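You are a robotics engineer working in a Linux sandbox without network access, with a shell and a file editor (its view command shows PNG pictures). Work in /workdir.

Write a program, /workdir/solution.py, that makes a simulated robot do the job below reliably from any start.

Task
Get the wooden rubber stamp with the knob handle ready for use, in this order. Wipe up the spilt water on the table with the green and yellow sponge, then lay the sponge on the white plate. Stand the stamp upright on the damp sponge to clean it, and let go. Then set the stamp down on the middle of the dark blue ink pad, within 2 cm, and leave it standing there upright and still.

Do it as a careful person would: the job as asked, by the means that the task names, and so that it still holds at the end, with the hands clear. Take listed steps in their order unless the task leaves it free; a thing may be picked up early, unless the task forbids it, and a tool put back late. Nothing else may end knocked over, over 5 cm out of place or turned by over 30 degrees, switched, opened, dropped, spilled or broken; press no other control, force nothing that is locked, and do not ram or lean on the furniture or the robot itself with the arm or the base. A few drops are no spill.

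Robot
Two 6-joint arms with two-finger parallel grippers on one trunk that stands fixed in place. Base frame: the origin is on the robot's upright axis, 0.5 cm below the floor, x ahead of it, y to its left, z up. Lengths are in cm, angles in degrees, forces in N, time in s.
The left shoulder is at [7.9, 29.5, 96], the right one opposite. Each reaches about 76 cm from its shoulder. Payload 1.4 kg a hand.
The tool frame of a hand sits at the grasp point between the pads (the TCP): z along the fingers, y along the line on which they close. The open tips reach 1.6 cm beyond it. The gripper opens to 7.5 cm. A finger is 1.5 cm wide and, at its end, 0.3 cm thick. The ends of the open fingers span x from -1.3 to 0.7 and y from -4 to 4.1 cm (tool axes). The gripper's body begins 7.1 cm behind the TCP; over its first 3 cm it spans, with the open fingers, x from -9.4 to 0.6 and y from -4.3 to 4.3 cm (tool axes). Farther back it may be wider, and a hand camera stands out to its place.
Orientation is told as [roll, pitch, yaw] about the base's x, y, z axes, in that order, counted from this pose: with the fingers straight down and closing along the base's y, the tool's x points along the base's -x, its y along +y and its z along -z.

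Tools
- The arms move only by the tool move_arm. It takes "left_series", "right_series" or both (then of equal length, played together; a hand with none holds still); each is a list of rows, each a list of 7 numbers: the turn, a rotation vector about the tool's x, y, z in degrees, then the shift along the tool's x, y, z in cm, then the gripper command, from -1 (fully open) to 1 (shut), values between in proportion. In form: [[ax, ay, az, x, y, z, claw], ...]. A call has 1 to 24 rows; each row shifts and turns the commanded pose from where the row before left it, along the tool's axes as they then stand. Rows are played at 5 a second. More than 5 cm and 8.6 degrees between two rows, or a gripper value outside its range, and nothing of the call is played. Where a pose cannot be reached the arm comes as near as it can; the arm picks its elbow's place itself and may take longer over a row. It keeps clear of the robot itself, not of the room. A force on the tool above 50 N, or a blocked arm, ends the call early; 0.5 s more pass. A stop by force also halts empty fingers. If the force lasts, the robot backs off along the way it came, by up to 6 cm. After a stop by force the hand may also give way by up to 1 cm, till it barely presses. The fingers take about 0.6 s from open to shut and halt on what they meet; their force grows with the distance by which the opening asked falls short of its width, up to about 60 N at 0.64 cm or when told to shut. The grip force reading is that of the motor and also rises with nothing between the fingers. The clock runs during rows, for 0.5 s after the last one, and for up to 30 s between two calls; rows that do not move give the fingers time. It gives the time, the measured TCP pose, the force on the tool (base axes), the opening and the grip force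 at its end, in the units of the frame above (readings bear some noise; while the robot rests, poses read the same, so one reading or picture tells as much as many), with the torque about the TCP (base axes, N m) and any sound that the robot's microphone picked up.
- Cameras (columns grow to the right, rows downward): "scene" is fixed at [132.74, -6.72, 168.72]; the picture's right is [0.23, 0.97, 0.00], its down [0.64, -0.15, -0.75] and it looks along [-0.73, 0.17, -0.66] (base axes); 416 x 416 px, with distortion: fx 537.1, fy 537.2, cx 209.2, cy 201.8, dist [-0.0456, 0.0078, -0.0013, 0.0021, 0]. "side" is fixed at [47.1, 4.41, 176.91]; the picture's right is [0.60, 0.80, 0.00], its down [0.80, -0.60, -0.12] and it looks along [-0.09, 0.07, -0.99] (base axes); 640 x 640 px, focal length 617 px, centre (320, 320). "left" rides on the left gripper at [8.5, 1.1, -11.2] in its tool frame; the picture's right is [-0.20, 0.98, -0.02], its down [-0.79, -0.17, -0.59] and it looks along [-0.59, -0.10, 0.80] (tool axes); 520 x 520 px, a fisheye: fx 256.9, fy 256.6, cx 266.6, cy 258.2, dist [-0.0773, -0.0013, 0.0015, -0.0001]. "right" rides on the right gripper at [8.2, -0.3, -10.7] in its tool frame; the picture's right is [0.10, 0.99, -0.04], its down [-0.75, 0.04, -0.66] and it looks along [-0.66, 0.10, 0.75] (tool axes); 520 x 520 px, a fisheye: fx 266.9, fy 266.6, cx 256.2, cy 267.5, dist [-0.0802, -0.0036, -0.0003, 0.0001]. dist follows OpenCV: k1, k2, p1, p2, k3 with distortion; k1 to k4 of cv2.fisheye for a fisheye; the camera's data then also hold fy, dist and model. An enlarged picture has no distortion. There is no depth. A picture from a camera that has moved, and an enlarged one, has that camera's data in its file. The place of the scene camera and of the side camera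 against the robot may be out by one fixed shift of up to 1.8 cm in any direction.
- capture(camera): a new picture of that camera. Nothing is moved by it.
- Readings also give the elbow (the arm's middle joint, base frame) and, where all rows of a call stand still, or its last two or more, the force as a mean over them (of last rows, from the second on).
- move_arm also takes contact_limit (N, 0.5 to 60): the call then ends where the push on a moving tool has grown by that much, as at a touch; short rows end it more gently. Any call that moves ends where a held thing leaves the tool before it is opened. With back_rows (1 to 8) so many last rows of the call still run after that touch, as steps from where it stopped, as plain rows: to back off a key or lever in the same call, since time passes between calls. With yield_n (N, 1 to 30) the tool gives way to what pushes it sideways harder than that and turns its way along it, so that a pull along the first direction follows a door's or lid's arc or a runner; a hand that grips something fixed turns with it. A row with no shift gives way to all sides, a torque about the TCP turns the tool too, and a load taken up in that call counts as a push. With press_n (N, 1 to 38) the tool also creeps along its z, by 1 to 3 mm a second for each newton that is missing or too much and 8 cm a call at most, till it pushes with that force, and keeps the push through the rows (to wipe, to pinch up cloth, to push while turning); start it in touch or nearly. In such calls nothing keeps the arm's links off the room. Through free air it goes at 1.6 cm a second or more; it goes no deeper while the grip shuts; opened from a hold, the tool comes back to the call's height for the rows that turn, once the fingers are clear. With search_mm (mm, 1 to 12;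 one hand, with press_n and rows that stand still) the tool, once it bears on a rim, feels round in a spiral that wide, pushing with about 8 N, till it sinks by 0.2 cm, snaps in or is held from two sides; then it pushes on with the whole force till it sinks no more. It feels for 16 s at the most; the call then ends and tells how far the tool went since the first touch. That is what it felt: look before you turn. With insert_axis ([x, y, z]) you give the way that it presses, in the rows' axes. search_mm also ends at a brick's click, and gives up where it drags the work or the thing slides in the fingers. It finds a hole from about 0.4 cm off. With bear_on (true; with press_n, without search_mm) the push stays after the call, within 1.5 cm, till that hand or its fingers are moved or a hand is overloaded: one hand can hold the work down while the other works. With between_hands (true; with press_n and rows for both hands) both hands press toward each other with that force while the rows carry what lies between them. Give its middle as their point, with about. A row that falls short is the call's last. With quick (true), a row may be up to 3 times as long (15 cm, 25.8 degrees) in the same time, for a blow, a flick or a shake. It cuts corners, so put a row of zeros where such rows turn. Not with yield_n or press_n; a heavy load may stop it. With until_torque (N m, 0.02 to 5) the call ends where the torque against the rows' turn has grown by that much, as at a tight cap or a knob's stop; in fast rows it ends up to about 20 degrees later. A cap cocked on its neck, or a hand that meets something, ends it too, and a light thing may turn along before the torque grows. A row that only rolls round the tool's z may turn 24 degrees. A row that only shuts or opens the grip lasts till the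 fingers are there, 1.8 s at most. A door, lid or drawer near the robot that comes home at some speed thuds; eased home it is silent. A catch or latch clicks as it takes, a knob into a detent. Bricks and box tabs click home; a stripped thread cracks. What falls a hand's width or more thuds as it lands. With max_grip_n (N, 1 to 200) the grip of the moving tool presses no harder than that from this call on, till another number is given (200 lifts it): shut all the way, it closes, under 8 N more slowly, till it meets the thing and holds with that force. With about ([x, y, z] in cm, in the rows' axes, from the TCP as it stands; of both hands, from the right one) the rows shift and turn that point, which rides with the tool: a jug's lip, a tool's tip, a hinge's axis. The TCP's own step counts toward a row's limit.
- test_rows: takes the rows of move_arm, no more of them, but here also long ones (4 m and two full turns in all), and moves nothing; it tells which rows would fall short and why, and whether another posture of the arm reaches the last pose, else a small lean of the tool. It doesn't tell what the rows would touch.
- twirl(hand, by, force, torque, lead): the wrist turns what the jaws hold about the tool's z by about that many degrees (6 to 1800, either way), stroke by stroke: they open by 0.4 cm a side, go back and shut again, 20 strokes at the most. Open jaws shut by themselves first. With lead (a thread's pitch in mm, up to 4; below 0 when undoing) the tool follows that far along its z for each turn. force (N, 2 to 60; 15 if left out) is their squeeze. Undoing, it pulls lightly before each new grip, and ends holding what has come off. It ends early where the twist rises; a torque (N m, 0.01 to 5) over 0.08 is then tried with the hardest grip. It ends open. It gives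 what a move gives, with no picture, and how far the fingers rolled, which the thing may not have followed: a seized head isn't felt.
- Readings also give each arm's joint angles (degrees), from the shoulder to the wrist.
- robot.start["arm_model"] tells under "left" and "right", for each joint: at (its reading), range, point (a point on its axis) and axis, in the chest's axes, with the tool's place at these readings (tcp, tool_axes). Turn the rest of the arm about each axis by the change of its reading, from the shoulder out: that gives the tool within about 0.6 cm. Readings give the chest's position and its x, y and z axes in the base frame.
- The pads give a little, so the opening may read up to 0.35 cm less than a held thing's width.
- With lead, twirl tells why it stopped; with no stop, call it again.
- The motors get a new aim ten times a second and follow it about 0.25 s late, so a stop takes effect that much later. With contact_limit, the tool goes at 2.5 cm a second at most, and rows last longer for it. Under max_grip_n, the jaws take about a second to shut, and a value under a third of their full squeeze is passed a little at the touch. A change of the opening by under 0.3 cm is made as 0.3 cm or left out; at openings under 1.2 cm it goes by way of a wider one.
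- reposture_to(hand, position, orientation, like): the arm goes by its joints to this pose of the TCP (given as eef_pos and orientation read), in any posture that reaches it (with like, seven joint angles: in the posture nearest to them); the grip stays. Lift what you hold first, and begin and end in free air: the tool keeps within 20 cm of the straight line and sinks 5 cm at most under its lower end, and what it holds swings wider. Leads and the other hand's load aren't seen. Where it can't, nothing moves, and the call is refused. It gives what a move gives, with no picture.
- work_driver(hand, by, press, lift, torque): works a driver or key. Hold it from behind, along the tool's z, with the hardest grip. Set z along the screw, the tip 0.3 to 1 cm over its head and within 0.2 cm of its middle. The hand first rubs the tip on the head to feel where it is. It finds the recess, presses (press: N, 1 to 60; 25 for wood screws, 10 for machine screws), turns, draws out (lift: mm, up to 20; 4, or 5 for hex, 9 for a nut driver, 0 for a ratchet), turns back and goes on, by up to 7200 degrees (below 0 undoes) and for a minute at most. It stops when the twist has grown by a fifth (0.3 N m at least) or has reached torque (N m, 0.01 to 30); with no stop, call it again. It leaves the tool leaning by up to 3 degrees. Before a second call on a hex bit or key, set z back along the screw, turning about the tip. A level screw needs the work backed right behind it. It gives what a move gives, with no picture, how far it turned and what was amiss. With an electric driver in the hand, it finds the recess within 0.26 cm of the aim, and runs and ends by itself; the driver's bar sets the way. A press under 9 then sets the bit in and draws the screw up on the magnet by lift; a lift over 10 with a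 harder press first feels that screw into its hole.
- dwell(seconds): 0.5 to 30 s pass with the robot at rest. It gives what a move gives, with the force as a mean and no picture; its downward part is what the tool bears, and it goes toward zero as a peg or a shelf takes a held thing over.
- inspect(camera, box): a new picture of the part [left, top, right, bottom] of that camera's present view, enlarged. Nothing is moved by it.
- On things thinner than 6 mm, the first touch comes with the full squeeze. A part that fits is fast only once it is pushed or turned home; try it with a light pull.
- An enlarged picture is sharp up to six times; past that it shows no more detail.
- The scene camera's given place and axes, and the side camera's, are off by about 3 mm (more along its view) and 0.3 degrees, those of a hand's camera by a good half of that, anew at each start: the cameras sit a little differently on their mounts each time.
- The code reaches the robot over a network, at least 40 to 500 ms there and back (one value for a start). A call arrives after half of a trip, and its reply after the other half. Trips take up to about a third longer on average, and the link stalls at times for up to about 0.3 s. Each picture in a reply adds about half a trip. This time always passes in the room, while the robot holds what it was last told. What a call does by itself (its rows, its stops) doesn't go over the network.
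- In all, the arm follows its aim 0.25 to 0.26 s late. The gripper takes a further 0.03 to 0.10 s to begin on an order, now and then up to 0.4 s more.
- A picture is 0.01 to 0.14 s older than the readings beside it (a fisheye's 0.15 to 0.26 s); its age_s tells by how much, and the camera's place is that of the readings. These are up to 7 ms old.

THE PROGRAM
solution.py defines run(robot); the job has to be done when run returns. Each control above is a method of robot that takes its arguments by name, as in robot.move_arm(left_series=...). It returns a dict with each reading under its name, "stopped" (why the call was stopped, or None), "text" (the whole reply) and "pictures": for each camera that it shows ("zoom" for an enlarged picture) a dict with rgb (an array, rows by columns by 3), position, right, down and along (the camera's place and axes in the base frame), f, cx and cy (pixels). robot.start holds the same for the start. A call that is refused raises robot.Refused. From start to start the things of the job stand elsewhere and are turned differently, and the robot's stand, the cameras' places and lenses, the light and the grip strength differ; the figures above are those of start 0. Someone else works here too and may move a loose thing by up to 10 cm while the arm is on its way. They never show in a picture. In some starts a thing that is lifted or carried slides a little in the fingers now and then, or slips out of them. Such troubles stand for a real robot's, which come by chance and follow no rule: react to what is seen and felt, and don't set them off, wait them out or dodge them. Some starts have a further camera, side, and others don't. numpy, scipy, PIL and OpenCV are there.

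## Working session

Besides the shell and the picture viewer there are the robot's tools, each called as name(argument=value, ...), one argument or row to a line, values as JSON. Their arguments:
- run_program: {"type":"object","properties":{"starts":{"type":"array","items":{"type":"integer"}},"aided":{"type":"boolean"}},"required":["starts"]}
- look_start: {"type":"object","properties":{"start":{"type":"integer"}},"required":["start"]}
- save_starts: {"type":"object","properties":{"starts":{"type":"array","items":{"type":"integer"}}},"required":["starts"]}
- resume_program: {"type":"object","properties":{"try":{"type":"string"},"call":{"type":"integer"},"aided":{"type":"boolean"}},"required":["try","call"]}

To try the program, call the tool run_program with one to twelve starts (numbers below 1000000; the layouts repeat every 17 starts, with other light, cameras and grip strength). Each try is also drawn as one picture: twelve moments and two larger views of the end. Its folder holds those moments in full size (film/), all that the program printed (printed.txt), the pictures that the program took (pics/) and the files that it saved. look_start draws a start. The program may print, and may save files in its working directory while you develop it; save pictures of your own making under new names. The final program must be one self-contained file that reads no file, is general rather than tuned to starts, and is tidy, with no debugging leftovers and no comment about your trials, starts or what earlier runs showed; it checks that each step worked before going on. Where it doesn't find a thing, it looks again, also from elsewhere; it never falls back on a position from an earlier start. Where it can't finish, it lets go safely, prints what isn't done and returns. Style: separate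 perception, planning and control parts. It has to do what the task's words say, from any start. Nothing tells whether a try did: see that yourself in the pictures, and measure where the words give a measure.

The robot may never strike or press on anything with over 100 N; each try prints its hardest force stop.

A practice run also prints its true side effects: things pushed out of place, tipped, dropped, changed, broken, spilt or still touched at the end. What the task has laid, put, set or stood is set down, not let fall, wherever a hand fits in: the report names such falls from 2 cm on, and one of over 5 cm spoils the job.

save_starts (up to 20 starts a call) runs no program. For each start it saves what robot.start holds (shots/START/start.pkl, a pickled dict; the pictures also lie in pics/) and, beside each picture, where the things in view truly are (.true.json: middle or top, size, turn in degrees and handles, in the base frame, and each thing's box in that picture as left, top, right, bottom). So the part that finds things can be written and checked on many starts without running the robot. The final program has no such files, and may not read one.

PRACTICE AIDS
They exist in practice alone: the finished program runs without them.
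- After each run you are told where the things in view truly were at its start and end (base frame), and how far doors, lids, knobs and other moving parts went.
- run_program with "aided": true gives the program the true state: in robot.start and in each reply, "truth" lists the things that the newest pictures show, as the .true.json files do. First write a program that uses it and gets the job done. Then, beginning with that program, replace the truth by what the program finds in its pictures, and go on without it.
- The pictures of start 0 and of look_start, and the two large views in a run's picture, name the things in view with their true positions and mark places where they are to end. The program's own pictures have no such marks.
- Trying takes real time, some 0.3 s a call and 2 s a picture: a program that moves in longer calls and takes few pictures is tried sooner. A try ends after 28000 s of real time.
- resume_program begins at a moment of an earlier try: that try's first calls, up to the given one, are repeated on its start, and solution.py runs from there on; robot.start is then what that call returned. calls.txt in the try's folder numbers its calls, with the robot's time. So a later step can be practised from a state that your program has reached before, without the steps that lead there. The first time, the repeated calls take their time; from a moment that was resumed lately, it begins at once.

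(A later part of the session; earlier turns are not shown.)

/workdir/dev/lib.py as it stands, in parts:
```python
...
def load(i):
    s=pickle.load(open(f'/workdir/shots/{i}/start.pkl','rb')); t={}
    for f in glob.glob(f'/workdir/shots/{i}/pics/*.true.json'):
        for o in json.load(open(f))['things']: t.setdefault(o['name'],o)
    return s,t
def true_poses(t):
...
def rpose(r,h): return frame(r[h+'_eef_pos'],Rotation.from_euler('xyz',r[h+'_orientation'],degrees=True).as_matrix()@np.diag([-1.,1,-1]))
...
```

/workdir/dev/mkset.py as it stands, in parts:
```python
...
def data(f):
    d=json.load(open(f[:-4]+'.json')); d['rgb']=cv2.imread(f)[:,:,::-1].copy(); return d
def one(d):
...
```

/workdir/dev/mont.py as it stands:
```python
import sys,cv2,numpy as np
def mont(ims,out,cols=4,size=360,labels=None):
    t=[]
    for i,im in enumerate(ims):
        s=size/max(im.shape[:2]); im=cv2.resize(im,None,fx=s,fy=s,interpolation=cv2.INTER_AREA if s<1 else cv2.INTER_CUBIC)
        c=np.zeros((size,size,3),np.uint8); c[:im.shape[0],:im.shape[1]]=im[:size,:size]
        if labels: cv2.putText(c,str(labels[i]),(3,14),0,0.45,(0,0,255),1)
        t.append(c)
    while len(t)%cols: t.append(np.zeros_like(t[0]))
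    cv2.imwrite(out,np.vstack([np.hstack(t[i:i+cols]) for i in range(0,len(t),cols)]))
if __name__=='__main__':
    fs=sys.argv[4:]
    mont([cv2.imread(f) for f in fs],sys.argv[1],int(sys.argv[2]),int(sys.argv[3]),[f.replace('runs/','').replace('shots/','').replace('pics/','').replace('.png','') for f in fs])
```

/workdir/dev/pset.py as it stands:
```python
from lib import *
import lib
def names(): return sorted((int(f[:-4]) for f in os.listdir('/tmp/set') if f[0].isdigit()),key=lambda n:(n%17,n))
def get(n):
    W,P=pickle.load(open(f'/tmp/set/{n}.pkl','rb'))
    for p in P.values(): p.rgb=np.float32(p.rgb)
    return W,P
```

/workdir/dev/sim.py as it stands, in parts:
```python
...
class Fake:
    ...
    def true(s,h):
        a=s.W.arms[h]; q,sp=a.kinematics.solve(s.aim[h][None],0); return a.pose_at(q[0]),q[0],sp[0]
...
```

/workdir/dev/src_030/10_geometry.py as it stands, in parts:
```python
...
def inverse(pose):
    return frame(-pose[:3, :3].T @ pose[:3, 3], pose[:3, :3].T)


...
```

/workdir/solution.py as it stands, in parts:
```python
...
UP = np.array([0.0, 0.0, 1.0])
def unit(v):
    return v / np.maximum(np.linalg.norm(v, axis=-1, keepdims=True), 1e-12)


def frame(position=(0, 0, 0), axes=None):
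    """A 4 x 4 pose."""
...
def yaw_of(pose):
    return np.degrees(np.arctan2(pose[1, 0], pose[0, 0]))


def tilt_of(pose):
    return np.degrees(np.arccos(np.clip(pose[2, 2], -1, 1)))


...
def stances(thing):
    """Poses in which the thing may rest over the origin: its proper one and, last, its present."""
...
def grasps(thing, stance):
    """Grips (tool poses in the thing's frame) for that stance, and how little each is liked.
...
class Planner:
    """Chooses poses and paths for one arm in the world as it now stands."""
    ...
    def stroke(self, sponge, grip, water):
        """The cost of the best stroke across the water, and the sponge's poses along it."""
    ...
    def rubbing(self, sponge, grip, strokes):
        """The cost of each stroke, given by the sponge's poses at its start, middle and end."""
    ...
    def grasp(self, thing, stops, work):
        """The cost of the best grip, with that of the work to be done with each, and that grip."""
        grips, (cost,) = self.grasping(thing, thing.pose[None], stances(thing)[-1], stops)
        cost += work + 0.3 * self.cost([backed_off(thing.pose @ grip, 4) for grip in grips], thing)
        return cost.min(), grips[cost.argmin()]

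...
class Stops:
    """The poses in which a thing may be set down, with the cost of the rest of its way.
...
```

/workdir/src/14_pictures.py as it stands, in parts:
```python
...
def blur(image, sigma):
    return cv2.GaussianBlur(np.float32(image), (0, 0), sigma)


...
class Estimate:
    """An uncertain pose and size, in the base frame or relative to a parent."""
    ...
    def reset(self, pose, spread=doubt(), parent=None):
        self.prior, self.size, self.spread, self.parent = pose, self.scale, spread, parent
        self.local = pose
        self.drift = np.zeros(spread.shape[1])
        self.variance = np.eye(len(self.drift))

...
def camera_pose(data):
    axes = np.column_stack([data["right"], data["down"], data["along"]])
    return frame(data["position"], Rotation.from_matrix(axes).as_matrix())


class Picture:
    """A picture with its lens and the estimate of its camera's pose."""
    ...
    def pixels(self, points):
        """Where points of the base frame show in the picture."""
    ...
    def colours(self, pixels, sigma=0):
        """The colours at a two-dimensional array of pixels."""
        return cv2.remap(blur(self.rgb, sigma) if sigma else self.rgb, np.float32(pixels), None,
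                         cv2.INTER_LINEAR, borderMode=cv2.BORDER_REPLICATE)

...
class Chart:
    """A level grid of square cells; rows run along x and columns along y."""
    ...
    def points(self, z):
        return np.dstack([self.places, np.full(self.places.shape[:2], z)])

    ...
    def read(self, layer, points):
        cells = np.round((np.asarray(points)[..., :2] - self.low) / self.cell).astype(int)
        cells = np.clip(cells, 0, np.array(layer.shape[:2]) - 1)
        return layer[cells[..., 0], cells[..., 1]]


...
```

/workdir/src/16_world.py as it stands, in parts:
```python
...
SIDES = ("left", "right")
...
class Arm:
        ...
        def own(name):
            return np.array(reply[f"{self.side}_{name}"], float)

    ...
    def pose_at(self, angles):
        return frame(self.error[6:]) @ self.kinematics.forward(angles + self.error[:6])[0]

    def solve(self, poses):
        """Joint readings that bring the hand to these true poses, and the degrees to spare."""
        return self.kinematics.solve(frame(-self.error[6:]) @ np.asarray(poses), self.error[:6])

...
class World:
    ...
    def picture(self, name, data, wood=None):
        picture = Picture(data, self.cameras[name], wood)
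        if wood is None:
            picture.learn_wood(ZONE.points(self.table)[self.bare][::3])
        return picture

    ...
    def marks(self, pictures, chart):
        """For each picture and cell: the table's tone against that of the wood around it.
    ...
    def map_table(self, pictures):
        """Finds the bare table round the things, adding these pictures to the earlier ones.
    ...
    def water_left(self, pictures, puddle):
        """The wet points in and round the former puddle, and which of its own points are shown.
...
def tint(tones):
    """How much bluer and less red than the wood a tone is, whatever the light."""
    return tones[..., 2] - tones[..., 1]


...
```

run_program(
  starts=[714,716,717,720,721,722,723,725,727,728,729,731],
)

```text
start 714: the program ran to its end; ended at 185 s after 221 calls; force stops 0; side effects: none; picture: runs/035_start714/film.png
truly, at the start (base frame, cm): sponge middle [41.7, -2.6, 78.1]; side plate middle [66.9, 4.4, 77.4], turned 18.0 degrees; rubber stamp middle [51.0, 8.8, 80.4], turned 69.0 degrees; ink pad middle [57.5, 28.9, 77.2], turned -173.0 degrees; loan scanner middle [38.7, 58.9, 93.7], turned -39.0 degrees; television remote three button middle [60.0, 54.9, 79.0], slid to -0.0 (shut 0.0, open 0.2)
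truly, at the end (base frame, cm): sponge middle [67.1, 4.3, 78.7]; side plate middle [66.9, 4.4, 77.4], turned 18.0 degrees; rubber stamp middle [57.7, 29.0, 81.8], turned 90.0 degrees; ink pad middle [57.7, 28.9, 77.2], turned -174.0 degrees; loan scanner middle [38.7, 58.9, 93.7], turned -39.0 degrees
truly, parts that move: television remote three button slides from 0 (shut) to 2 (open) mm: -0 at the start, -0 to -0 on the way, -0 at the end; pedestal pen drawer slides from 0 (shut) to 380 (open) mm: 55.9 at the start, 55.9 to 55.9 on the way, 55.9 at the end; pedestal bindery drawer slides from 0 (shut) to 380 (open) mm: 69.1 at the start, 69.1 to 69.1 on the way, 69.1 at the end; television remote back button slides from 0 (shut) to 2 (open) mm: -0 at the start, -0 to -0 on the way, -0 at the end; label printer print button slides from 0 (shut) to 3 (open) mm: -0 at the start, -0 to -0 on the way, -0 at the end; air conditioner remote turbo button slides from 0 (shut) to 2 (open) mm: -0 at the start, -0 to -0 on the way, -0 at the end; air conditioner remote eco button slides from 0 (shut) to 2 (open) mm: -0 at the start, -0 to -0 on the way, -0 at the end; air conditioner remote cooler button slides from 0 (shut) to 2 (open) mm: -0 at the start, -0 to -0 on the way, -0 at the end
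Done: the table is dry, the sponge is on the plate and the stamp stands on the ink pad.

start 716: the program ran to its end; ended at 287 s after 275 calls; force stops 0; side effects: none; picture: runs/035_start716/film.png
truly, at the start (base frame, cm): sponge middle [29.1, 3.2, 77.0]; side plate middle [58.6, -18.3, 76.3], turned -65.0 degrees; rubber stamp middle [55.5, 22.4, 79.3], turned 35.0 degrees; ink pad middle [71.1, 12.0, 76.1], turned 53.0 degrees
truly, at the end (base frame, cm): sponge middle [58.6, -18.3, 77.6]; side plate middle [58.6, -18.3, 76.3], turned -65.0 degrees; rubber stamp middle [71.8, 11.8, 80.7], turned -11.0 degrees; ink pad middle [71.1, 12.0, 76.1], turned 53.0 degrees
truly, parts that move: pedestal pen drawer slides from 0 (shut) to 380 (open) mm: 71.5 at the start, 71.5 to 71.5 on the way, 71.5 at the end; television remote three button slides from 0 (shut) to 2 (open) mm: -0 at the start, -0 to -0 on the way, -0 at the end; television remote back button slides from 0 (shut) to 2 (open) mm: -0 at the start, -0 to -0 on the way, -0 at the end; air conditioner remote turbo button slides from 0 (shut) to 2 (open) mm: -0 at the start, -0 to -0 on the way, -0 at the end; television remote one button slides from 0 (shut) to 2 (open) mm: -0 at the start, -0 to -0 on the way, -0 at the end; label printer print button slides from 0 (shut) to 3 (open) mm: -0 at the start, -0 to -0 on the way, -0 at the end; air conditioner remote cooler button slides from 0 (shut) to 2 (open) mm: -0 at the start, -0 to -0 on the way, -0 at the end; air conditioner remote eco button slides from 0 (shut) to 2 (open) mm: -0 at the start, -0 to -0 on the way, -0 at the end
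Done: the table is dry, the sponge is on the plate and the stamp stands on the ink pad.

start 717: the program ran to its end; ended at 183 s after 221 calls; force stops 0; side effects: none; picture: runs/035_start717/film.png
truly, at the start (base frame, cm): sponge middle [37.7, 0.9, 78.0]; side plate middle [57.6, -13.3, 77.3], turned 8.0 degrees; rubber stamp middle [49.8, 28.7, 80.3], turned 63.0 degrees; ink pad middle [62.6, 11.8, 77.1], turned -86.0 degrees
truly, at the end (base frame, cm): sponge middle [57.6, -13.3, 78.6]; side plate middle [57.6, -13.3, 77.3], turned 8.0 degrees; rubber stamp middle [62.8, 11.7, 81.7], turned 51.0 degrees; ink pad middle [62.7, 11.8, 77.1], turned -86.0 degrees
truly, parts that move: pedestal pen drawer slides from 0 (shut) to 380 (open) mm: 36.7 at the start, 36.7 to 36.7 on the way, 36.7 at the end; air conditioner remote turbo button slides from 0 (shut) to 2 (open) mm: -0 at the start, -0 to -0 on the way, -0 at the end; loan scanner return button slides from 0 (shut) to 3 (open) mm: -0 at the start, -0 to -0 on the way, -0 at the end; loan scanner lend button slides from 0 (shut) to 3 (open) mm: -0 at the start, -0 to -0 on the way, -0 at the end; air conditioner remote warmer button slides from 0 (shut) to 2 (open) mm: -0 at the start, -0 to -0 on the way, -0 at the end; label printer print button slides from 0 (shut) to 3 (open) mm: -0 at the start, -0 to -0 on the way, -0 at the end; label printer lid turns from 0 (shut) to 100 (open) degrees: -0 at the start, -0 to -0 on the way, -0 at the end; television remote three button slides from 0 (shut) to 2 (open) mm: -0 at the start, -0 to -0 on the way, -0 at the end
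Done: the table is dry, the sponge is on the plate and the stamp stands on the ink pad.

start 720: the program ran to its end; ended at 263 s after 284 calls; force stops 0; side effects: none; picture: runs/035_start720/film.png
truly, at the start (base frame, cm): sponge middle [32.7, 8.0, 78.4]; side plate middle [47.8, -23.7, 77.8], turned -91.0 degrees; rubber stamp middle [45.9, 21.9, 80.7], turned 23.0 degrees; ink pad middle [59.7, -0.2, 77.5], turned -129.0 degrees; television remote three button middle [59.6, 44.3, 79.3], slid to -0.0 (shut 0.0, open 0.2); television remote back button middle [61.1, 42.6, 79.3], slid to -0.0 (shut 0.0, open 0.2); air conditioner remote middle [65.2, 34.6, 78.0], turned -69.0 degrees; loan scanner middle [42.3, 50.9, 94.0], turned -49.0 degrees; loan scanner return button middle [53.3, 55.3, 82.5], slid to -0.0 (shut 0.0, open 0.3); television remote middle [63.2, 45.9, 78.0], turned -49.0 degrees
truly, at the end (base frame, cm): sponge middle [48.1, -23.6, 79.0]; side plate middle [48.0, -23.7, 77.8], turned -90.0 degrees; rubber stamp middle [59.9, -0.3, 82.1], turned -1.0 degrees; ink pad middle [59.8, -0.1, 77.5], turned -129.0 degrees; loan scanner middle [42.3, 50.9, 94.0], turned -49.0 degrees; loan scanner return button middle [53.3, 55.3, 82.5], slid to -0.0 (shut 0.0, open 0.3); loan scanner lend button middle [48.1, 61.3, 82.5], slid to -0.0 (shut 0.0, open 0.3)
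truly, parts that move: television remote three button slides from 0 (shut) to 2 (open) mm: -0 at the start, -0 to -0 on the way, -0 at the end; television remote back button slides from 0 (shut) to 2 (open) mm: -0 at the start, -0 to -0 on the way, -0 at the end; loan scanner return button slides from 0 (shut) to 3 (open) mm: -0 at the start, -0 to -0 on the way, -0 at the end; loan scanner lend button slides from 0 (shut) to 3 (open) mm: -0 at the start, -0 to -0 on the way, -0 at the end; air conditioner remote turbo button slides from 0 (shut) to 2 (open) mm: -0 at the start, -0 to -0 on the way, -0 at the end; pedestal bindery drawer slides from 0 (shut) to 380 (open) mm: 0 at the start, 0 to 0 on the way, 0 at the end; label printer lid turns from 0 (shut) to 100 (open) degrees: -0 at the start, -0 to -0 on the way, -0 at the end; label printer print button slides from 0 (shut) to 3 (open) mm: -0 at the start, -0 to -0 on the way, -0 at the end
Done: the table is dry, the sponge is on the plate and the stamp stands on the ink pad.

start 721: the program ran to its end; ended at 459 s after 362 calls; force stops 0; side effects: none; picture: runs/035_start721/film.png
truly, at the start (base frame, cm): sponge middle [31.6, -8.0, 78.5]; side plate middle [46.3, -20.6, 77.9], turned -6.0 degrees; rubber stamp middle [29.8, 9.1, 80.8], turned 27.0 degrees; ink pad middle [52.2, 16.6, 77.6], turned 121.0 degrees
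truly, at the end (base frame, cm): sponge middle [46.4, -20.6, 79.1]; side plate middle [46.3, -20.6, 77.9], turned -6.0 degrees; rubber stamp middle [52.7, 16.5, 82.2], turned 10.0 degrees; ink pad middle [52.4, 16.5, 77.6], turned 122.0 degrees; loan scanner middle [45.1, 51.8, 94.1], turned -51.0 degrees; loan scanner return button middle [56.3, 55.7, 82.6], slid to -0.0 (shut 0.0, open 0.3); loan scanner lend button middle [51.3, 61.9, 82.6], slid to -0.0 (shut 0.0, open 0.3)
truly, parts that move: loan scanner return button slides from 0 (shut) to 3 (open) mm: -0 at the start, -0 to -0 on the way, -0 at the end; loan scanner lend button slides from 0 (shut) to 3 (open) mm: -0 at the start, -0 to -0 on the way, -0 at the end; pedestal pen drawer slides from 0 (shut) to 380 (open) mm: 41.9 at the start, 41.9 to 41.9 on the way, 41.9 at the end; label printer print button slides from 0 (shut) to 3 (open) mm: -0 at the start, -0 to -0 on the way, -0 at the end; air conditioner remote turbo button slides from 0 (shut) to 2 (open) mm: -0 at the start, -0 to -0 on the way, -0 at the end; television remote back button slides from 0 (shut) to 2 (open) mm: -0 at the start, -0 to -0 on the way, -0 at the end; pedestal bindery drawer slides from 0 (shut) to 380 (open) mm: 0 at the start, 0 to 0 on the way, 0 at the end; label printer lid turns from 0 (shut) to 100 (open) degrees: -0 at the start, -0 to -0 on the way, -0 at the end
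Done: the table is dry, the sponge is on the plate and the stamp stands on the ink pad.

start 722: the program ran to its end; ended at 202 s after 219 calls; force stops 0; side effects: none; picture: runs/035_start722/film.png
truly, at the start (base frame, cm): sponge middle [32.3, 0.6, 78.5]; side plate middle [47.0, -13.9, 77.8], turned -129.0 degrees; rubber stamp middle [50.3, 24.4, 80.8], turned 57.0 degrees; ink pad middle [57.0, 5.8, 77.5], turned 120.0 degrees; loan scanner middle [44.7, 54.2, 94.1], turned -46.0 degrees; loan scanner return button middle [55.5, 59.1, 82.5], slid to -0.0 (shut 0.0, open 0.3); loan scanner lend button middle [49.9, 64.8, 82.5], slid to -0.0 (shut 0.0, open 0.3); television remote middle [65.9, 50.4, 78.0], turned -46.0 degrees
truly, at the end (base frame, cm): sponge middle [46.9, -14.3, 79.1]; side plate middle [47.0, -14.0, 77.8], turned -128.0 degrees; rubber stamp middle [57.1, 6.0, 82.2], turned 30.0 degrees; ink pad middle [57.0, 5.8, 77.5], turned 120.0 degrees; loan scanner middle [44.7, 54.2, 94.1], turned -46.0 degrees
truly, parts that move: loan scanner return button slides from 0 (shut) to 3 (open) mm: -0 at the start, -0 to -0 on the way, -0 at the end; loan scanner lend button slides from 0 (shut) to 3 (open) mm: -0 at the start, -0 to -0 on the way, -0 at the end; pedestal pen drawer slides from 0 (shut) to 380 (open) mm: 45.1 at the start, 45.1 to 45.1 on the way, 45.1 at the end; label printer lid turns from 0 (shut) to 100 (open) degrees: -0 at the start, -0 to -0 on the way, -0 at the end; television remote back button slides from 0 (shut) to 2 (open) mm: -0 at the start, -0 to -0 on the way, -0 at the end; television remote three button slides from 0 (shut) to 2 (open) mm: -0 at the start, -0 to -0 on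 the way, -0 at the end; television remote two button slides from 0 (shut) to 2 (open) mm: -0 at the start, -0 to -0 on the way, -0 at the end; television remote one button slides from 0 (shut) to 2 (open) mm: -0 at the start, -0 to -0 on the way, -0 at the end
Done: the table is dry, the sponge is on the plate and the stamp stands on the ink pad.

start 723: the program ran to its end; ended at 278 s after 227 calls; force stops 0; side effects: none; picture: runs/035_start723/film.png
truly, at the start (base frame, cm): sponge middle [45.1, 1.4, 77.7]; side plate middle [58.8, -21.0, 77.1], turned -180.0 degrees; rubber stamp middle [47.9, 23.3, 80.1], turned 33.0 degrees; ink pad middle [63.3, 9.5, 76.8], turned 179.0 degrees
truly, at the end (base frame, cm): sponge middle [58.8, -21.0, 78.3]; side plate middle [58.8, -21.0, 77.1], turned -180.0 degrees; rubber stamp middle [63.7, 9.6, 81.5], turned 9.0 degrees; ink pad middle [63.4, 9.5, 76.8], turned 179.0 degrees
truly, parts that move: pedestal pen drawer slides from 0 (shut) to 380 (open) mm: 0 at the start, 0 to 0 on the way, 0 at the end; television remote back button slides from 0 (shut) to 2 (open) mm: -0 at the start, -0 to -0 on the way, -0 at the end; television remote three button slides from 0 (shut) to 2 (open) mm: -0 at the start, -0 to -0 on the way, -0 at the end; television remote one button slides from 0 (shut) to 2 (open) mm: -0 at the start, -0 to -0 on the way, -0 at the end; television remote two button slides from 0 (shut) to 2 (open) mm: -0 at the start, -0 to -0 on the way, -0 at the end; television remote mute button slides from 0 (shut) to 2 (open) mm: -0 at the start, -0 to -0 on the way, -0 at the end; television remote softer button slides from 0 (shut) to 2 (open) mm: -0 at the start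, -0 to -0 on the way, -0 at the end; loan scanner return button slides from 0 (shut) to 3 (open) mm: -0 at the start, -0 to -0 on the way, -0 at the end
Done: the table is dry, the sponge is on the plate and the stamp stands on the ink pad.

start 725: the program ran to its end; ended at 344 s after 278 calls; force stops 0; side effects: none; picture: runs/035_start725/film.png
truly, at the start (base frame, cm): sponge middle [33.4, -1.1, 77.5]; side plate middle [56.3, -18.9, 76.8], turned 143.0 degrees; rubber stamp middle [47.1, 15.1, 79.8], turned 28.0 degrees; ink pad middle [52.3, 7.8, 76.6], turned -74.0 degrees; air conditioner remote middle [65.2, 40.9, 77.1], turned -61.0 degrees; television remote three button middle [59.9, 49.8, 78.4], slid to -0.0 (shut 0.0, open 0.2); loan scanner middle [40.0, 54.2, 93.1], turned -47.0 degrees; loan scanner return button middle [50.9, 58.9, 81.6], slid to -0.0 (shut 0.0, open 0.3); television remote one button middle [61.5, 51.9, 78.4], slid to -0.0 (shut 0.0, open 0.2)
truly, at the end (base frame, cm): sponge middle [56.1, -19.1, 78.1]; side plate middle [56.3, -18.9, 76.8], turned 143.0 degrees; rubber stamp middle [52.4, 7.9, 81.2], turned 20.0 degrees; ink pad middle [52.4, 7.8, 76.6], turned -74.0 degrees; loan scanner middle [40.0, 54.2, 93.1], turned -47.0 degrees; loan scanner return button middle [50.9, 58.9, 81.6], slid to -0.0 (shut 0.0, open 0.3); loan scanner lend button middle [45.5, 64.7, 81.6], slid to -0.0 (shut 0.0, open 0.3)
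truly, parts that move: television remote three button slides from 0 (shut) to 2 (open) mm: -0 at the start, -0 to -0 on the way, -0 at the end; loan scanner return button slides from 0 (shut) to 3 (open) mm: -0 at the start, -0 to -0 on the way, -0 at the end; television remote one button slides from 0 (shut) to 2 (open) mm: -0 at the start, -0 to -0 on the way, -0 at the end; loan scanner lend button slides from 0 (shut) to 3 (open) mm: -0 at the start, -0 to -0 on the way, -0 at the end; pedestal bindery drawer slides from 0 (shut) to 380 (open) mm: 66.5 at the start, 66.5 to 66.5 on the way, 66.5 at the end; label printer lid turns from 0 (shut) to 100 (open) degrees: -0 at the start, -0 to -0 on the way, -0 at the end; label printer print button slides from 0 (shut) to 3 (open) mm: -0 at the start, -0 to -0 on the way, -0 at the end; air conditioner remote turbo button slides from 0 (shut) to 2 (open) mm: -0 at the start, -0 to -0 on the way, -0 at the end
Done: the table is dry, the sponge is on the plate and the stamp stands on the ink pad.

start 727: the program ran to its end; ended at 225 s after 227 calls; force stops 0; side effects: none; picture: runs/035_start727/film.png
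truly, at the start (base frame, cm): sponge middle [38.6, 1.9, 77.9]; side plate middle [65.5, -11.9, 77.2], turned -146.0 degrees; rubber stamp middle [53.6, 21.1, 80.2], turned 44.0 degrees; ink pad middle [57.7, 7.2, 76.9], turned -168.0 degrees
truly, at the end (base frame, cm): sponge middle [65.5, -11.9, 78.5]; side plate middle [65.5, -11.9, 77.2], turned -146.0 degrees; rubber stamp middle [57.8, 7.6, 81.6], turned 41.0 degrees; ink pad middle [57.8, 7.3, 76.9], turned -168.0 degrees
truly, parts that move: television remote back button slides from 0 (shut) to 2 (open) mm: -0 at the start, -0 to -0 on the way, -0 at the end; television remote three button slides from 0 (shut) to 2 (open) mm: -0 at the start, -0 to -0 on the way, -0 at the end; loan scanner return button slides from 0 (shut) to 3 (open) mm: -0 at the start, -0 to -0 on the way, -0 at the end; label printer print button slides from 0 (shut) to 3 (open) mm: -0 at the start, -0 to -0 on the way, -0 at the end; pedestal pen drawer slides from 0 (shut) to 380 (open) mm: 0 at the start, 0 to 0 on the way, 0 at the end; label printer lid turns from 0 (shut) to 100 (open) degrees: -0 at the start, -0 to -0 on the way, -0 at the end; loan scanner lend button slides from 0 (shut) to 3 (open) mm: -0 at the start, -0 to -0 on the way, -0 at the end; air conditioner remote turbo button slides from 0 (shut) to 2 (open) mm: -0 at the start, -0 to -0 on the way, -0 at the end
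Done: the table is dry, the sponge is on the plate and the stamp stands on the ink pad.

start 728: the program ran to its end; ended at 200 s after 219 calls; force stops 0; side effects: none; picture: runs/035_start728/film.png
truly, at the start (base frame, cm): sponge middle [43.6, -1.9, 77.9]; side plate middle [52.9, -17.2, 77.2], turned 41.0 degrees; rubber stamp middle [50.7, 6.4, 80.2], turned 28.0 degrees; ink pad middle [54.4, 15.4, 77.0], turned -44.0 degrees
truly, at the end (base frame, cm): sponge middle [52.8, -17.3, 78.5]; side plate middle [52.9, -17.2, 77.2], turned 41.0 degrees; rubber stamp middle [54.7, 15.3, 81.6], turned 31.0 degrees; ink pad middle [54.4, 15.4, 77.0], turned -44.0 degrees; loan scanner middle [41.9, 56.3, 93.5], turned -45.0 degrees
truly, parts that move: television remote three button slides from 0 (shut) to 2 (open) mm: -0 at the start, -0 to -0 on the way, -0 at the end; television remote back button slides from 0 (shut) to 2 (open) mm: -0 at the start, -0 to -0 on the way, -0 at the end; television remote one button slides from 0 (shut) to 2 (open) mm: -0 at the start, -0 to -0 on the way, -0 at the end; television remote two button slides from 0 (shut) to 2 (open) mm: -0 at the start, -0 to -0 on the way, -0 at the end; loan scanner return button slides from 0 (shut) to 3 (open) mm: -0 at the start, -0 to -0 on the way, -0 at the end; air conditioner remote turbo button slides from 0 (shut) to 2 (open) mm: -0 at the start, -0 to -0 on the way, -0 at the end; television remote mute button slides from 0 (shut) to 2 (open) mm: -0 at the start, -0 to -0 on the way, -0 at the end; pedestal pen drawer slides from 0 (shut) to 380 (open) mm: 36.3 at the start, 36.3 to 36.3 on the way, 36.3 at the end
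Done: the table is dry, the sponge is on the plate and the stamp stands on the ink pad.

start 729: the program ran to its end; ended at 274 s after 332 calls; force stops 0; side effects: none; picture: runs/035_start729/film.png
truly, at the start (base frame, cm): sponge middle [54.9, 8.7, 76.8]; side plate middle [21.9, -6.8, 76.1], turned 20.0 degrees; rubber stamp middle [69.5, -9.0, 79.1], turned -23.0 degrees; ink pad middle [47.0, -17.4, 75.9], turned 115.0 degrees; pencil middle [47.2, -39.7, 75.5], turned -132.0 degrees; pencil middle [43.0, -42.8, 75.5], turned -131.0 degrees; bookplate card middle [25.5, -47.4, 75.2], turned -128.0 degrees; pencil middle [43.9, -51.5, 75.5], turned -137.0 degrees; label printer print button middle [75.3, -31.4, 82.4], slid to -0.0 (shut 0.0, open 0.3)
truly, at the end (base frame, cm): sponge middle [21.9, -6.7, 77.4]; side plate middle [21.9, -6.8, 76.1], turned 20.0 degrees; rubber stamp middle [47.2, -17.5, 80.5], turned 0.0 degrees; ink pad middle [46.9, -17.4, 75.9], turned 115.0 degrees; bookplate card middle [25.5, -47.4, 75.2], turned -128.0 degrees; library book middle [-1.9, -46.1, 76.4], turned -38.0 degrees; staple strip middle [21.7, -57.8, 75.5], turned -128.0 degrees; pencil middle [43.0, -42.8, 75.5], turned -131.0 degrees; staple strip middle [20.4, -59.6, 75.5], turned -128.0 degrees; pencil middle [47.2, -39.7, 75.5], turned -132.0 degrees; pencil middle [43.9, -51.5, 75.5], turned -137.0 degrees; cockled book middle [11.8, -67.9, 76.6], turned -126.0 degrees
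truly, parts that move: label printer print button slides from 0 (shut) to 3 (open) mm: -0 at the start, -0 to -0 on the way, -0 at the end; air conditioner remote turbo button slides from 0 (shut) to 2 (open) mm: -0 at the start, -0 to -0 on the way, -0 at the end; air conditioner remote eco button slides from 0 (shut) to 2 (open) mm: -0 at the start, -0 to -0 on the way, -0 at the end; air conditioner remote cooler button slides from 0 (shut) to 2 (open) mm: -0 at the start, -0 to -0 on the way, -0 at the end; air conditioner remote warmer button slides from 0 (shut) to 2 (open) mm: -0 at the start, -0 to -0 on the way, -0 at the end; air conditioner remote power button slides from 0 (shut) to 2 (open) mm: -0 at the start, -0 to -0 on the way, -0 at the end; label printer lid turns from 0 (shut) to 100 (open) degrees: -0 at the start, -0 to -0 on the way, -0 at the end; loan scanner return button slides from 0 (shut) to 3 (open) mm: -0 at the start, -0 to -0 on the way, -0 at the end
Done: the table is dry, the sponge is on the plate and the stamp stands on the ink pad.

start 731: the program ran to its end; ended at 230 s after 215 calls; force stops 0; side effects: none; picture: runs/035_start731/film.png
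truly, at the start (base frame, cm): sponge middle [41.7, -2.6, 78.1]; side plate middle [66.9, 4.4, 77.4], turned 18.0 degrees; rubber stamp middle [51.0, 8.8, 80.4], turned 69.0 degrees; ink pad middle [57.4, 28.9, 77.2], turned -173.0 degrees; pedestal pen drawer middle [35.2, 35.4, 55.3], slid to 5.59 (shut 0.0, open 38.0)
truly, at the end (base frame, cm): sponge middle [67.2, 4.2, 78.7]; side plate middle [66.9, 4.4, 77.4], turned 18.0 degrees; rubber stamp middle [57.5, 28.9, 81.8], turned 90.0 degrees; ink pad middle [57.4, 28.9, 77.2], turned -173.0 degrees; loan scanner middle [38.7, 58.9, 93.7], turned -39.0 degrees
truly, parts that move: pedestal pen drawer slides from 0 (shut) to 380 (open) mm: 55.9 at the start, 55.9 to 55.9 on the way, 55.9 at the end; pedestal bindery drawer slides from 0 (shut) to 380 (open) mm: 69.1 at the start, 69.1 to 69.1 on the way, 69.1 at the end; television remote three button slides from 0 (shut) to 2 (open) mm: -0 at the start, -0 to -0 on the way, -0 at the end; television remote back button slides from 0 (shut) to 2 (open) mm: -0 at the start, -0 to -0 on the way, -0 at the end; label printer print button slides from 0 (shut) to 3 (open) mm: -0 at the start, -0 to -0 on the way, -0 at the end; air conditioner remote turbo button slides from 0 (shut) to 2 (open) mm: -0 at the start, -0 to -0 on the way, -0 at the end; air conditioner remote eco button slides from 0 (shut) to 2 (open) mm: -0 at the start, -0 to -0 on the way, -0 at the end; air conditioner remote cooler button slides from 0 (shut) to 2 (open) mm: -0 at the start, -0 to -0 on the way, -0 at the end
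Done: the table is dry, the sponge is on the plate and the stamp stands on the ink pad.
```

```bash
cd /workdir/dev && cat > t50.py <<'E'
from lib import *
from mkset import data
T=pickle.load(open('/tmp/set/true.pkl','rb')); ims=[];lab=[]
for d in sorted(glob.glob(f'../runs/{sys.argv[1]}_start*')):
    n=int(d.split('start')[1]); TP=true_poses(load(n%17)[1]); w=np.median([T[k] for k in T if k%17==n%17],0)
    fs=sorted(glob.glob(d+'/pics/*.png'),key=lambda f:int(os.path.basename(f).split('_')[0]))
    cam='side' if any(f.endswith('side.png') for f in fs) else 'right'; own=[f for f in fs if f.endswith(cam+'.png')]
    for f,t in ((own[2],'before'),(own[-1],'end')):
        D=data(f); p=Picture(D,Estimate(camera_pose(D))); C=Chart(w-8,w+8,0.1); ims.append(np.uint8(p.colours(p.pixels(C.points(w[2])))[...,::-1])); lab.append(f'{n} {t}')
    # looks with both hands parked that follow a release: zoom pictures of the scene camera
    looks=[k for k,f in enumerate(fs) if f.endswith('right.png') and fs[k-1].endswith('left.png')]
    for k,t in ((looks[-3],'sponge'),(looks[-1],'pad')):
        j=max(i for i in range(k) if fs[i].endswith('scene.png')); ims.append(cv2.imread(fs[j+1])); lab.append(t)
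mont(ims,'../pics/m.png',8,170,lab)
E
python3 t50.py 035; awk '{printf "%s", substr($4,1,1); if (NR%40==0) printf " [%s %s]\n", $1, $2}' ../runs/035_start721/calls.txt
```

```text
cccciiiiiiiitmtmcccctmcicicmcicicmmmcici [40 42.4]
cmmmmcicictmmcicicmmmmmmmmcicictmcicicct [80 103.5]
mcicicmmmmmmmcicicmmmtmcicicctmcicicmcic [120 155.6]
icmmmcicicmmmcicictmmcicicmmmmmmcicicmmt [160 205.1]
mcicicctmcicicmcicicmmcicicmmmmcicictmci [200 254.4]
cicmmmmmmmmcicictmmcicicctmcicicmmmmmcic [240 307.9]
icmmtmcicicctmcicicmcicicmmmmmmcicictmci [280 361.0]
cicmmmmmcicicmmtmcicicctmmcicicmcicicmmm [320 409.2]
mmcicictmmcicicmmmmmcicicmmtmciciccdcici [360 457.2]
cc
```

View /workdir/pics/m.png

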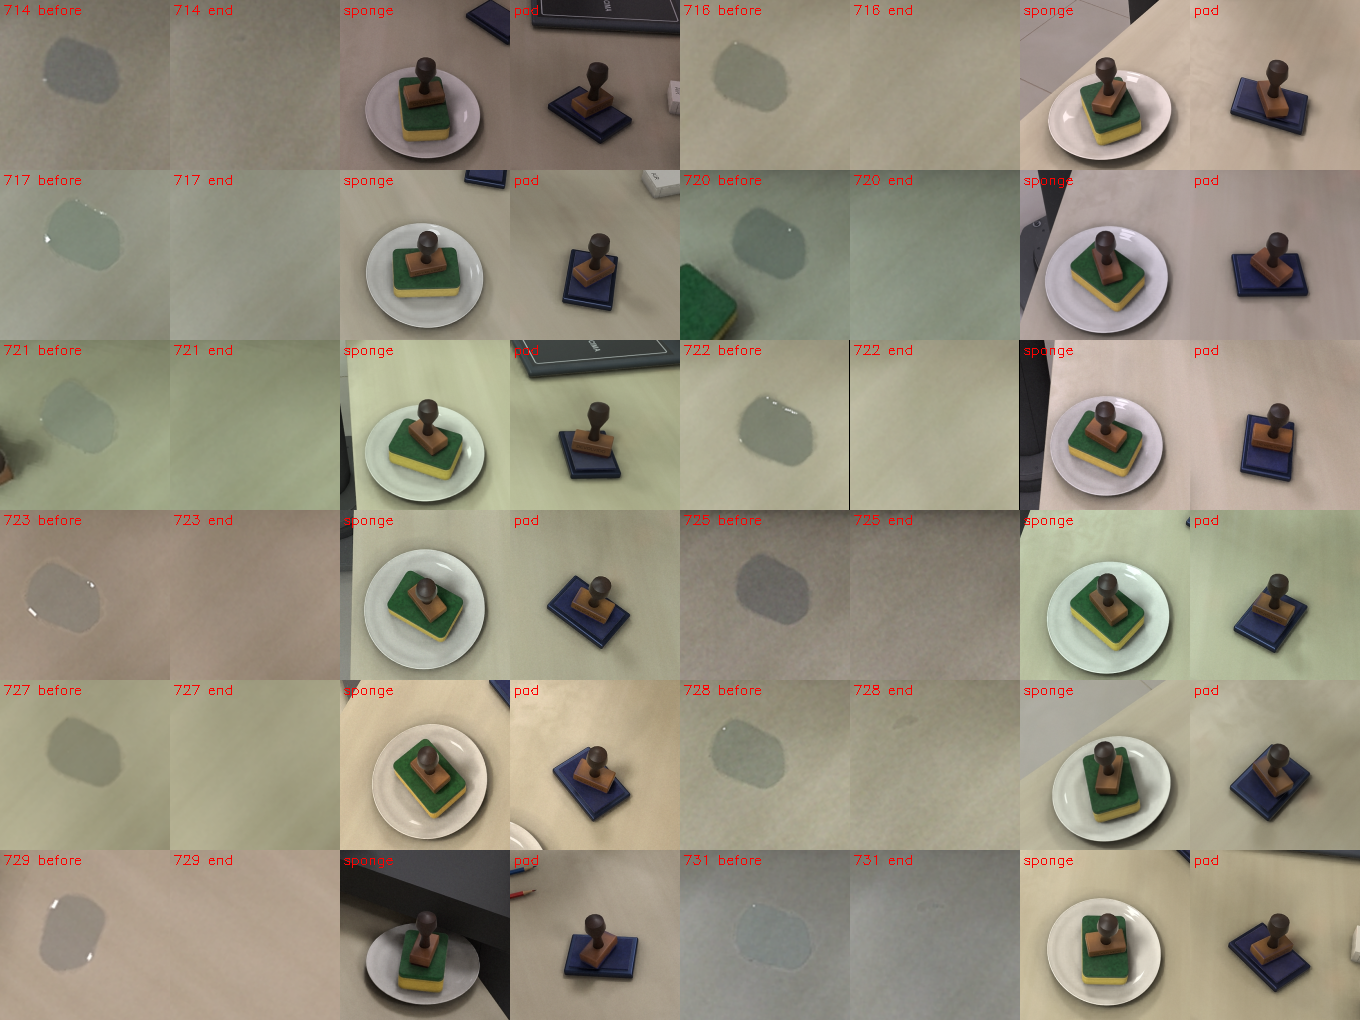

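View /workdir/runs/035_start721/film.png

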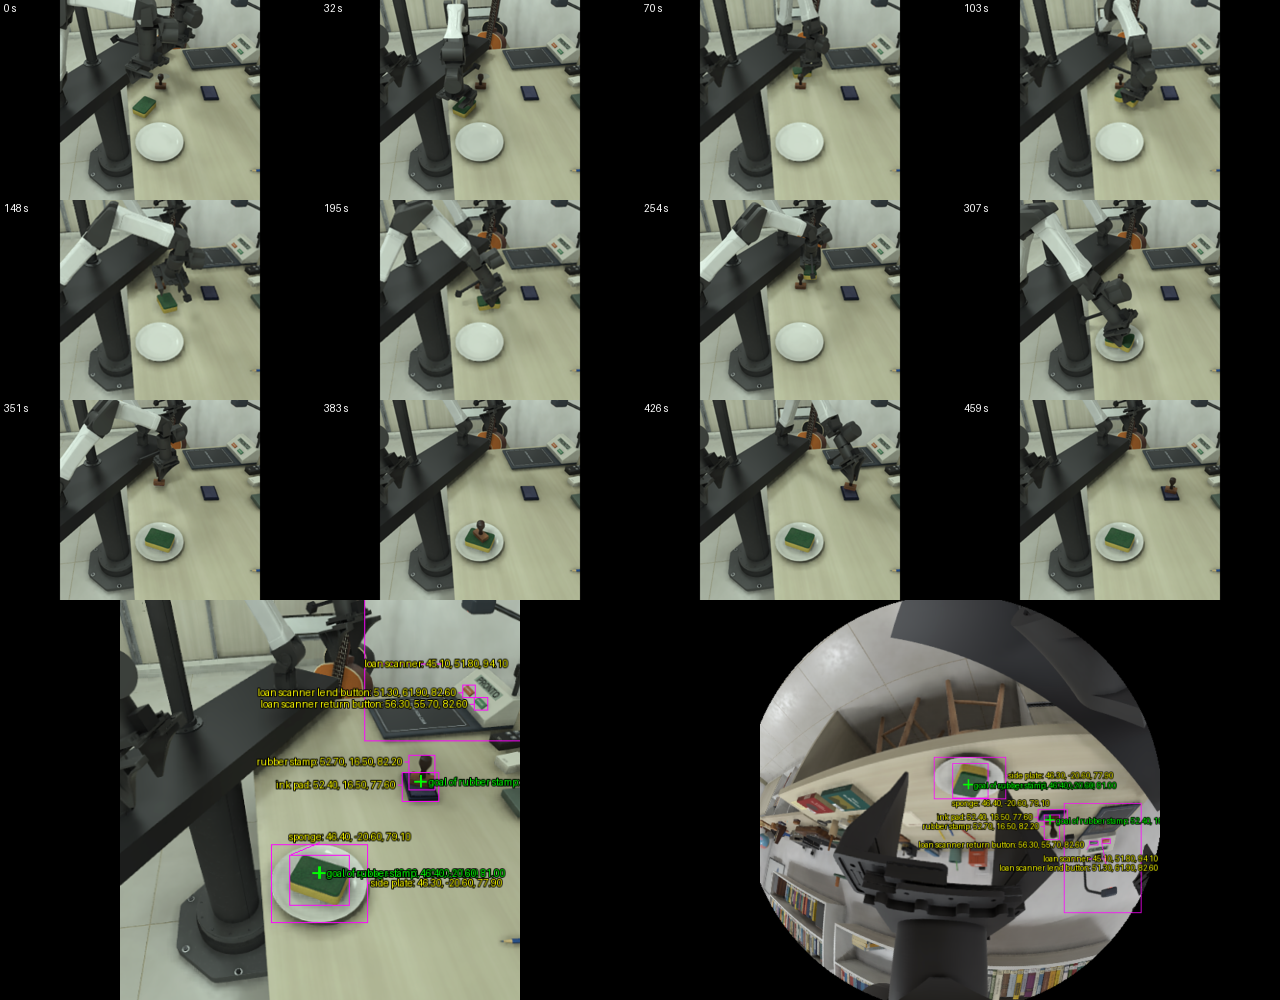

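save_starts(
  starts=[721,728,731,714],
)

```text
shots/721: start.pkl, pics/000_scene.true.json, pics/000_right.true.json, pics/000_left.true.json, pics/000_side.true.json
shots/728: start.pkl, pics/000_scene.true.json, pics/000_right.true.json, pics/000_left.true.json, pics/000_side.true.json
shots/731: start.pkl, pics/000_scene.true.json, pics/000_right.true.json, pics/000_left.true.json, pics/000_side.true.json
shots/714: start.pkl, pics/000_scene.true.json, pics/000_right.true.json, pics/000_left.true.json, pics/000_side.true.json
```

```bash
cd /workdir/dev && cat > t51.py <<'E'
from pset import *
from mkset import data,one
ims=[];lab=[]
for n in (721,728,731,714):
    d=f'/workdir/runs/035_start{n}'
    if not os.path.exists(f'/tmp/set/{n}.pkl'): one(d)
    W,P=get(n); s=load(n)[0]; w,ok=W.map_table(list(P.values())); print(n,len(w)/4,ok,w.min(0),w.max(0))
    fs=sorted(glob.glob(d+'/pics/*.png'),key=lambda f:int(os.path.basename(f).split('_')[0]))
    looks=[k for k,f in enumerate(fs) if f.endswith('right.png') and fs[k-1].endswith('left.png') and fs[k-2].endswith('zoom.png')]
    for k in looks[:1]+(looks[3:4] if n==721 else []):
        D=[data(f) for f in fs[k-5:k+1]]
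        for h,x in zip(SIDES,D[4:]):
            a=W.arms[h]; T=camera_pose(x)@inverse(inverse(rpose(s,h))@camera_pose(s['pictures'][h])); a.angles=a.kinematics.solve(T[None],0)[0][0]; a.hand.reset(a.pose_at(a.angles))
        W.cover={}; pics=[]
        for c,x in zip(('scene','scene','side','side','left','right'),D): pics.append(W.picture(c,x,pics[-1].wood if len(pics) in(1,3) else None))
        left,sh=W.water_left(pics,w); print('  left',len(left)/16,left.mean(0) if len(left) else '',sh.mean())
        if len(left):
            ch=Chart(w.min(0)-9,w.max(0)+9,.25)
            for l in W.marks(pics,ch): t=ch.read(l,left).mean(0); print('     ',t[0],tint(t))
        m=w.mean(0); C=Chart(m-8,m+8,0.07)
        for j in (1,3,4,5):
            p=pics[j]; im=blur(p.colours(p.pixels(C.points(W.table))),1)[...,::-1]; im=np.ascontiguousarray(np.uint8(np.clip(128+600*np.log((im+6)/(np.median(im[60:170,60:170],(0,1))+6)),0,255)))
            if j==5:
                for q in w: cv2.circle(im,tuple(np.int32((q[:2]-C.low)/.07)[::-1].tolist()),0,(255,0,0))
                for q in left: cv2.circle(im,tuple(np.int32((q[:2]-C.low)/.07)[::-1].tolist()),1,(0,0,255))
            ims.append(im); lab.append(f'{n} {j}')
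mont(ims,'../pics/m.png',4,230,lab)
E
python3 t51.py
```

```text
721 32.0 True [22.   14.5  76.39] [28.5  20.5  76.39]
  left 8.375 [26.74 16.16 76.39] 1.0
      -- --
      -- --
      -- --
      -- --
      -- --
      -0.021494253357844568 0.05954869113751312
  left 0.0  1.0
728 34.0 True [22.5  16.5  75.96] [29.   23.   75.96]
  left 0.0  1.0
731 33.75 True [24.5  19.5  75.81] [30.   26.   75.81]
  left 0.0  1.0
714 34.5 True [23.   19.   75.95] [29.   25.5  75.95]
  left 0.0  1.0
```

View /workdir/pics/m.png

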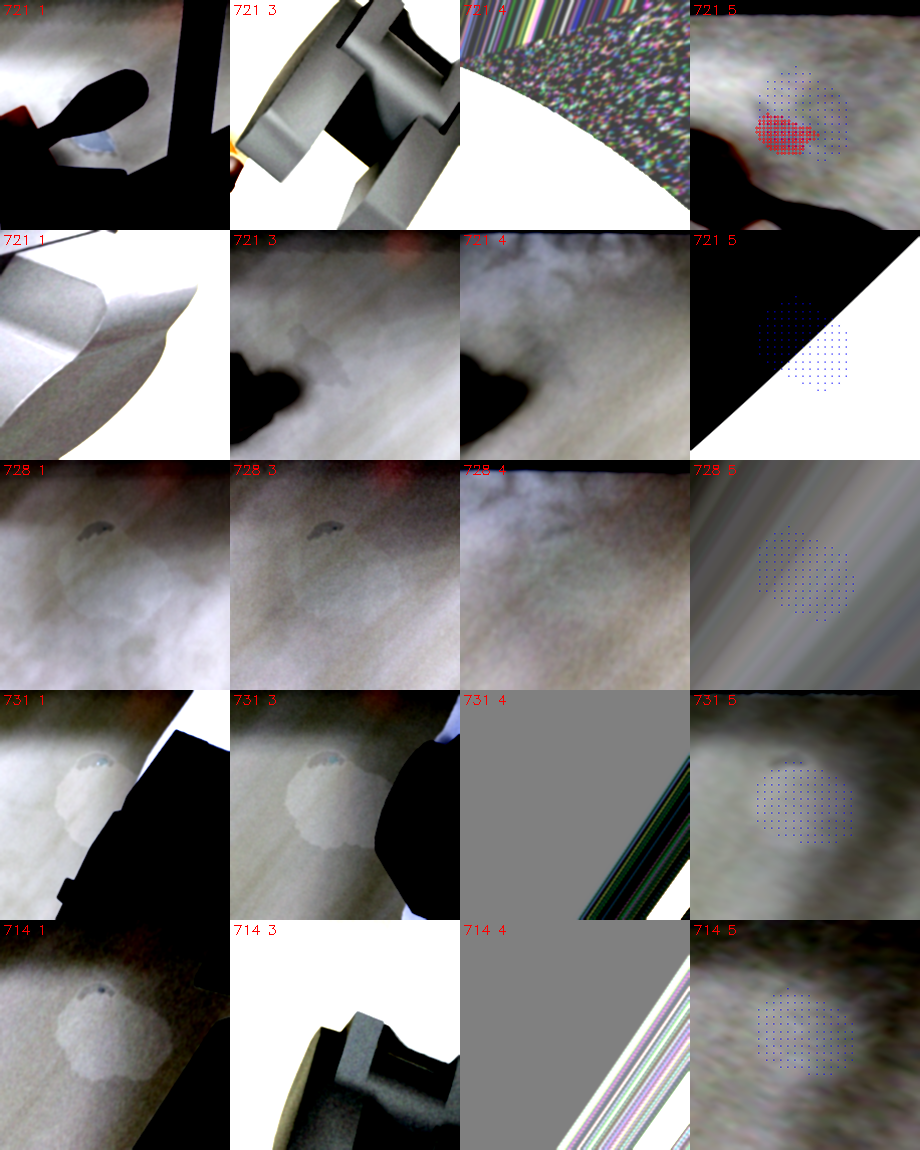

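```bash
cd /workdir/dev && cp ../solution.py plain_035.py && rm -rf src_035 && cp -r ../src src_035 && cat > t52.py <<'E'
from pset import *
for n in map(int,sys.argv[1:]):
    W,P=get(n); W.surveys={}; w,ok=W.map_table(list(P.values())); pl=[Planner(W,a) for a in W.arms.values()]; sp=W.things['sponge']
    grips,_=grasps(sp,stances(sp)[0]); work=np.array([[p.stroke(sp,g,w)[0] for g in grips] for p in pl]); work=np.minimum(work,work.min()+12)
    st=Stops(pl,sp,W.things['plate']); c,g,p=min([(*p.grasp(sp,st,k),p) for p,k in zip(pl,work)],key=lambda x:x[0])
    c,s=p.stroke(sp,g,w); way=s[-1,:3,3]-s[0,:3,3]; aside=unit(np.cross(UP,way)); sh=np.array([-2.4,-1.8,-1.3,-.7,0,.7,1.3,1.8,2.4])
    cost=p.rubbing(sp,g,np.array([frame(x*aside)@s for x in sh]))
    print(n,p.arm.side,f'tilt {180-tilt_of(s[0]@g):.0f} yaw {yaw_of(s[0]):.0f} way',way[:2].round(1),'along' if abs(unit(way)@s[0,:3,0])>.7 else 'across','aside',aside[:2],f'width {np.ptp(w@aside):.1f}',(cost-cost[4]).round(1))
E
python3 t52.py 714 728 731 721 623 321 516 614
```

```text
714 left tilt 45 yaw 100 way [-1.7  9.6] along aside [-0.98 -0.17] width 6.4 [-0.8 -0.8 -0.8 -0.8  0.   2.6 11.6  inf  inf]
728 right tilt 35 yaw 80 way [ 1.9 10.8] along aside [-0.98  0.17] width 6.1 [ 0.2 -0.1 -0.3 -0.5  0.   inf  inf  inf  inf]
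731 left tilt 45 yaw 100 way [-1.7  9.6] along aside [-0.98 -0.17] width 6.0 [-0.4 -0.4 -0.4 -0.4  0.   1.6  6.3  inf  inf]
721 left tilt 0 yaw -140 way [ 3.6 -4.3] across aside [0.77 0.64] width 7.0 [  inf   inf   inf   inf   0.   -8.2  -9.3  -9.7 -10.3]
623 left tilt 0 yaw -180 way [ 0.  -9.5] across aside [1. 0.] width 6.5 [ inf  inf  2.5  1.   0.  -0.1 -0.1 -0.2 -0.4]
321 left tilt 28 yaw 0 way [ 0. 10.] across aside [-1.  0.] width 7.0 [ 0.2  0.  -0.  -0.   0.   0.   0.   0.   0. ]
516 left tilt 0 yaw -180 way [  0.  -10.5] across aside [1. 0.] width 6.0 [ 2.5  0.8  0.1  0.   0.  -0.1 -0.2 -0.2 -0.2]
614 right tilt 28 yaw 60 way [-7.  4.] across aside [-0.5  -0.87] width 7.2 [ 0.7  0.3  0.1 -0.   0.   0.   0.   0.   0. ]
```

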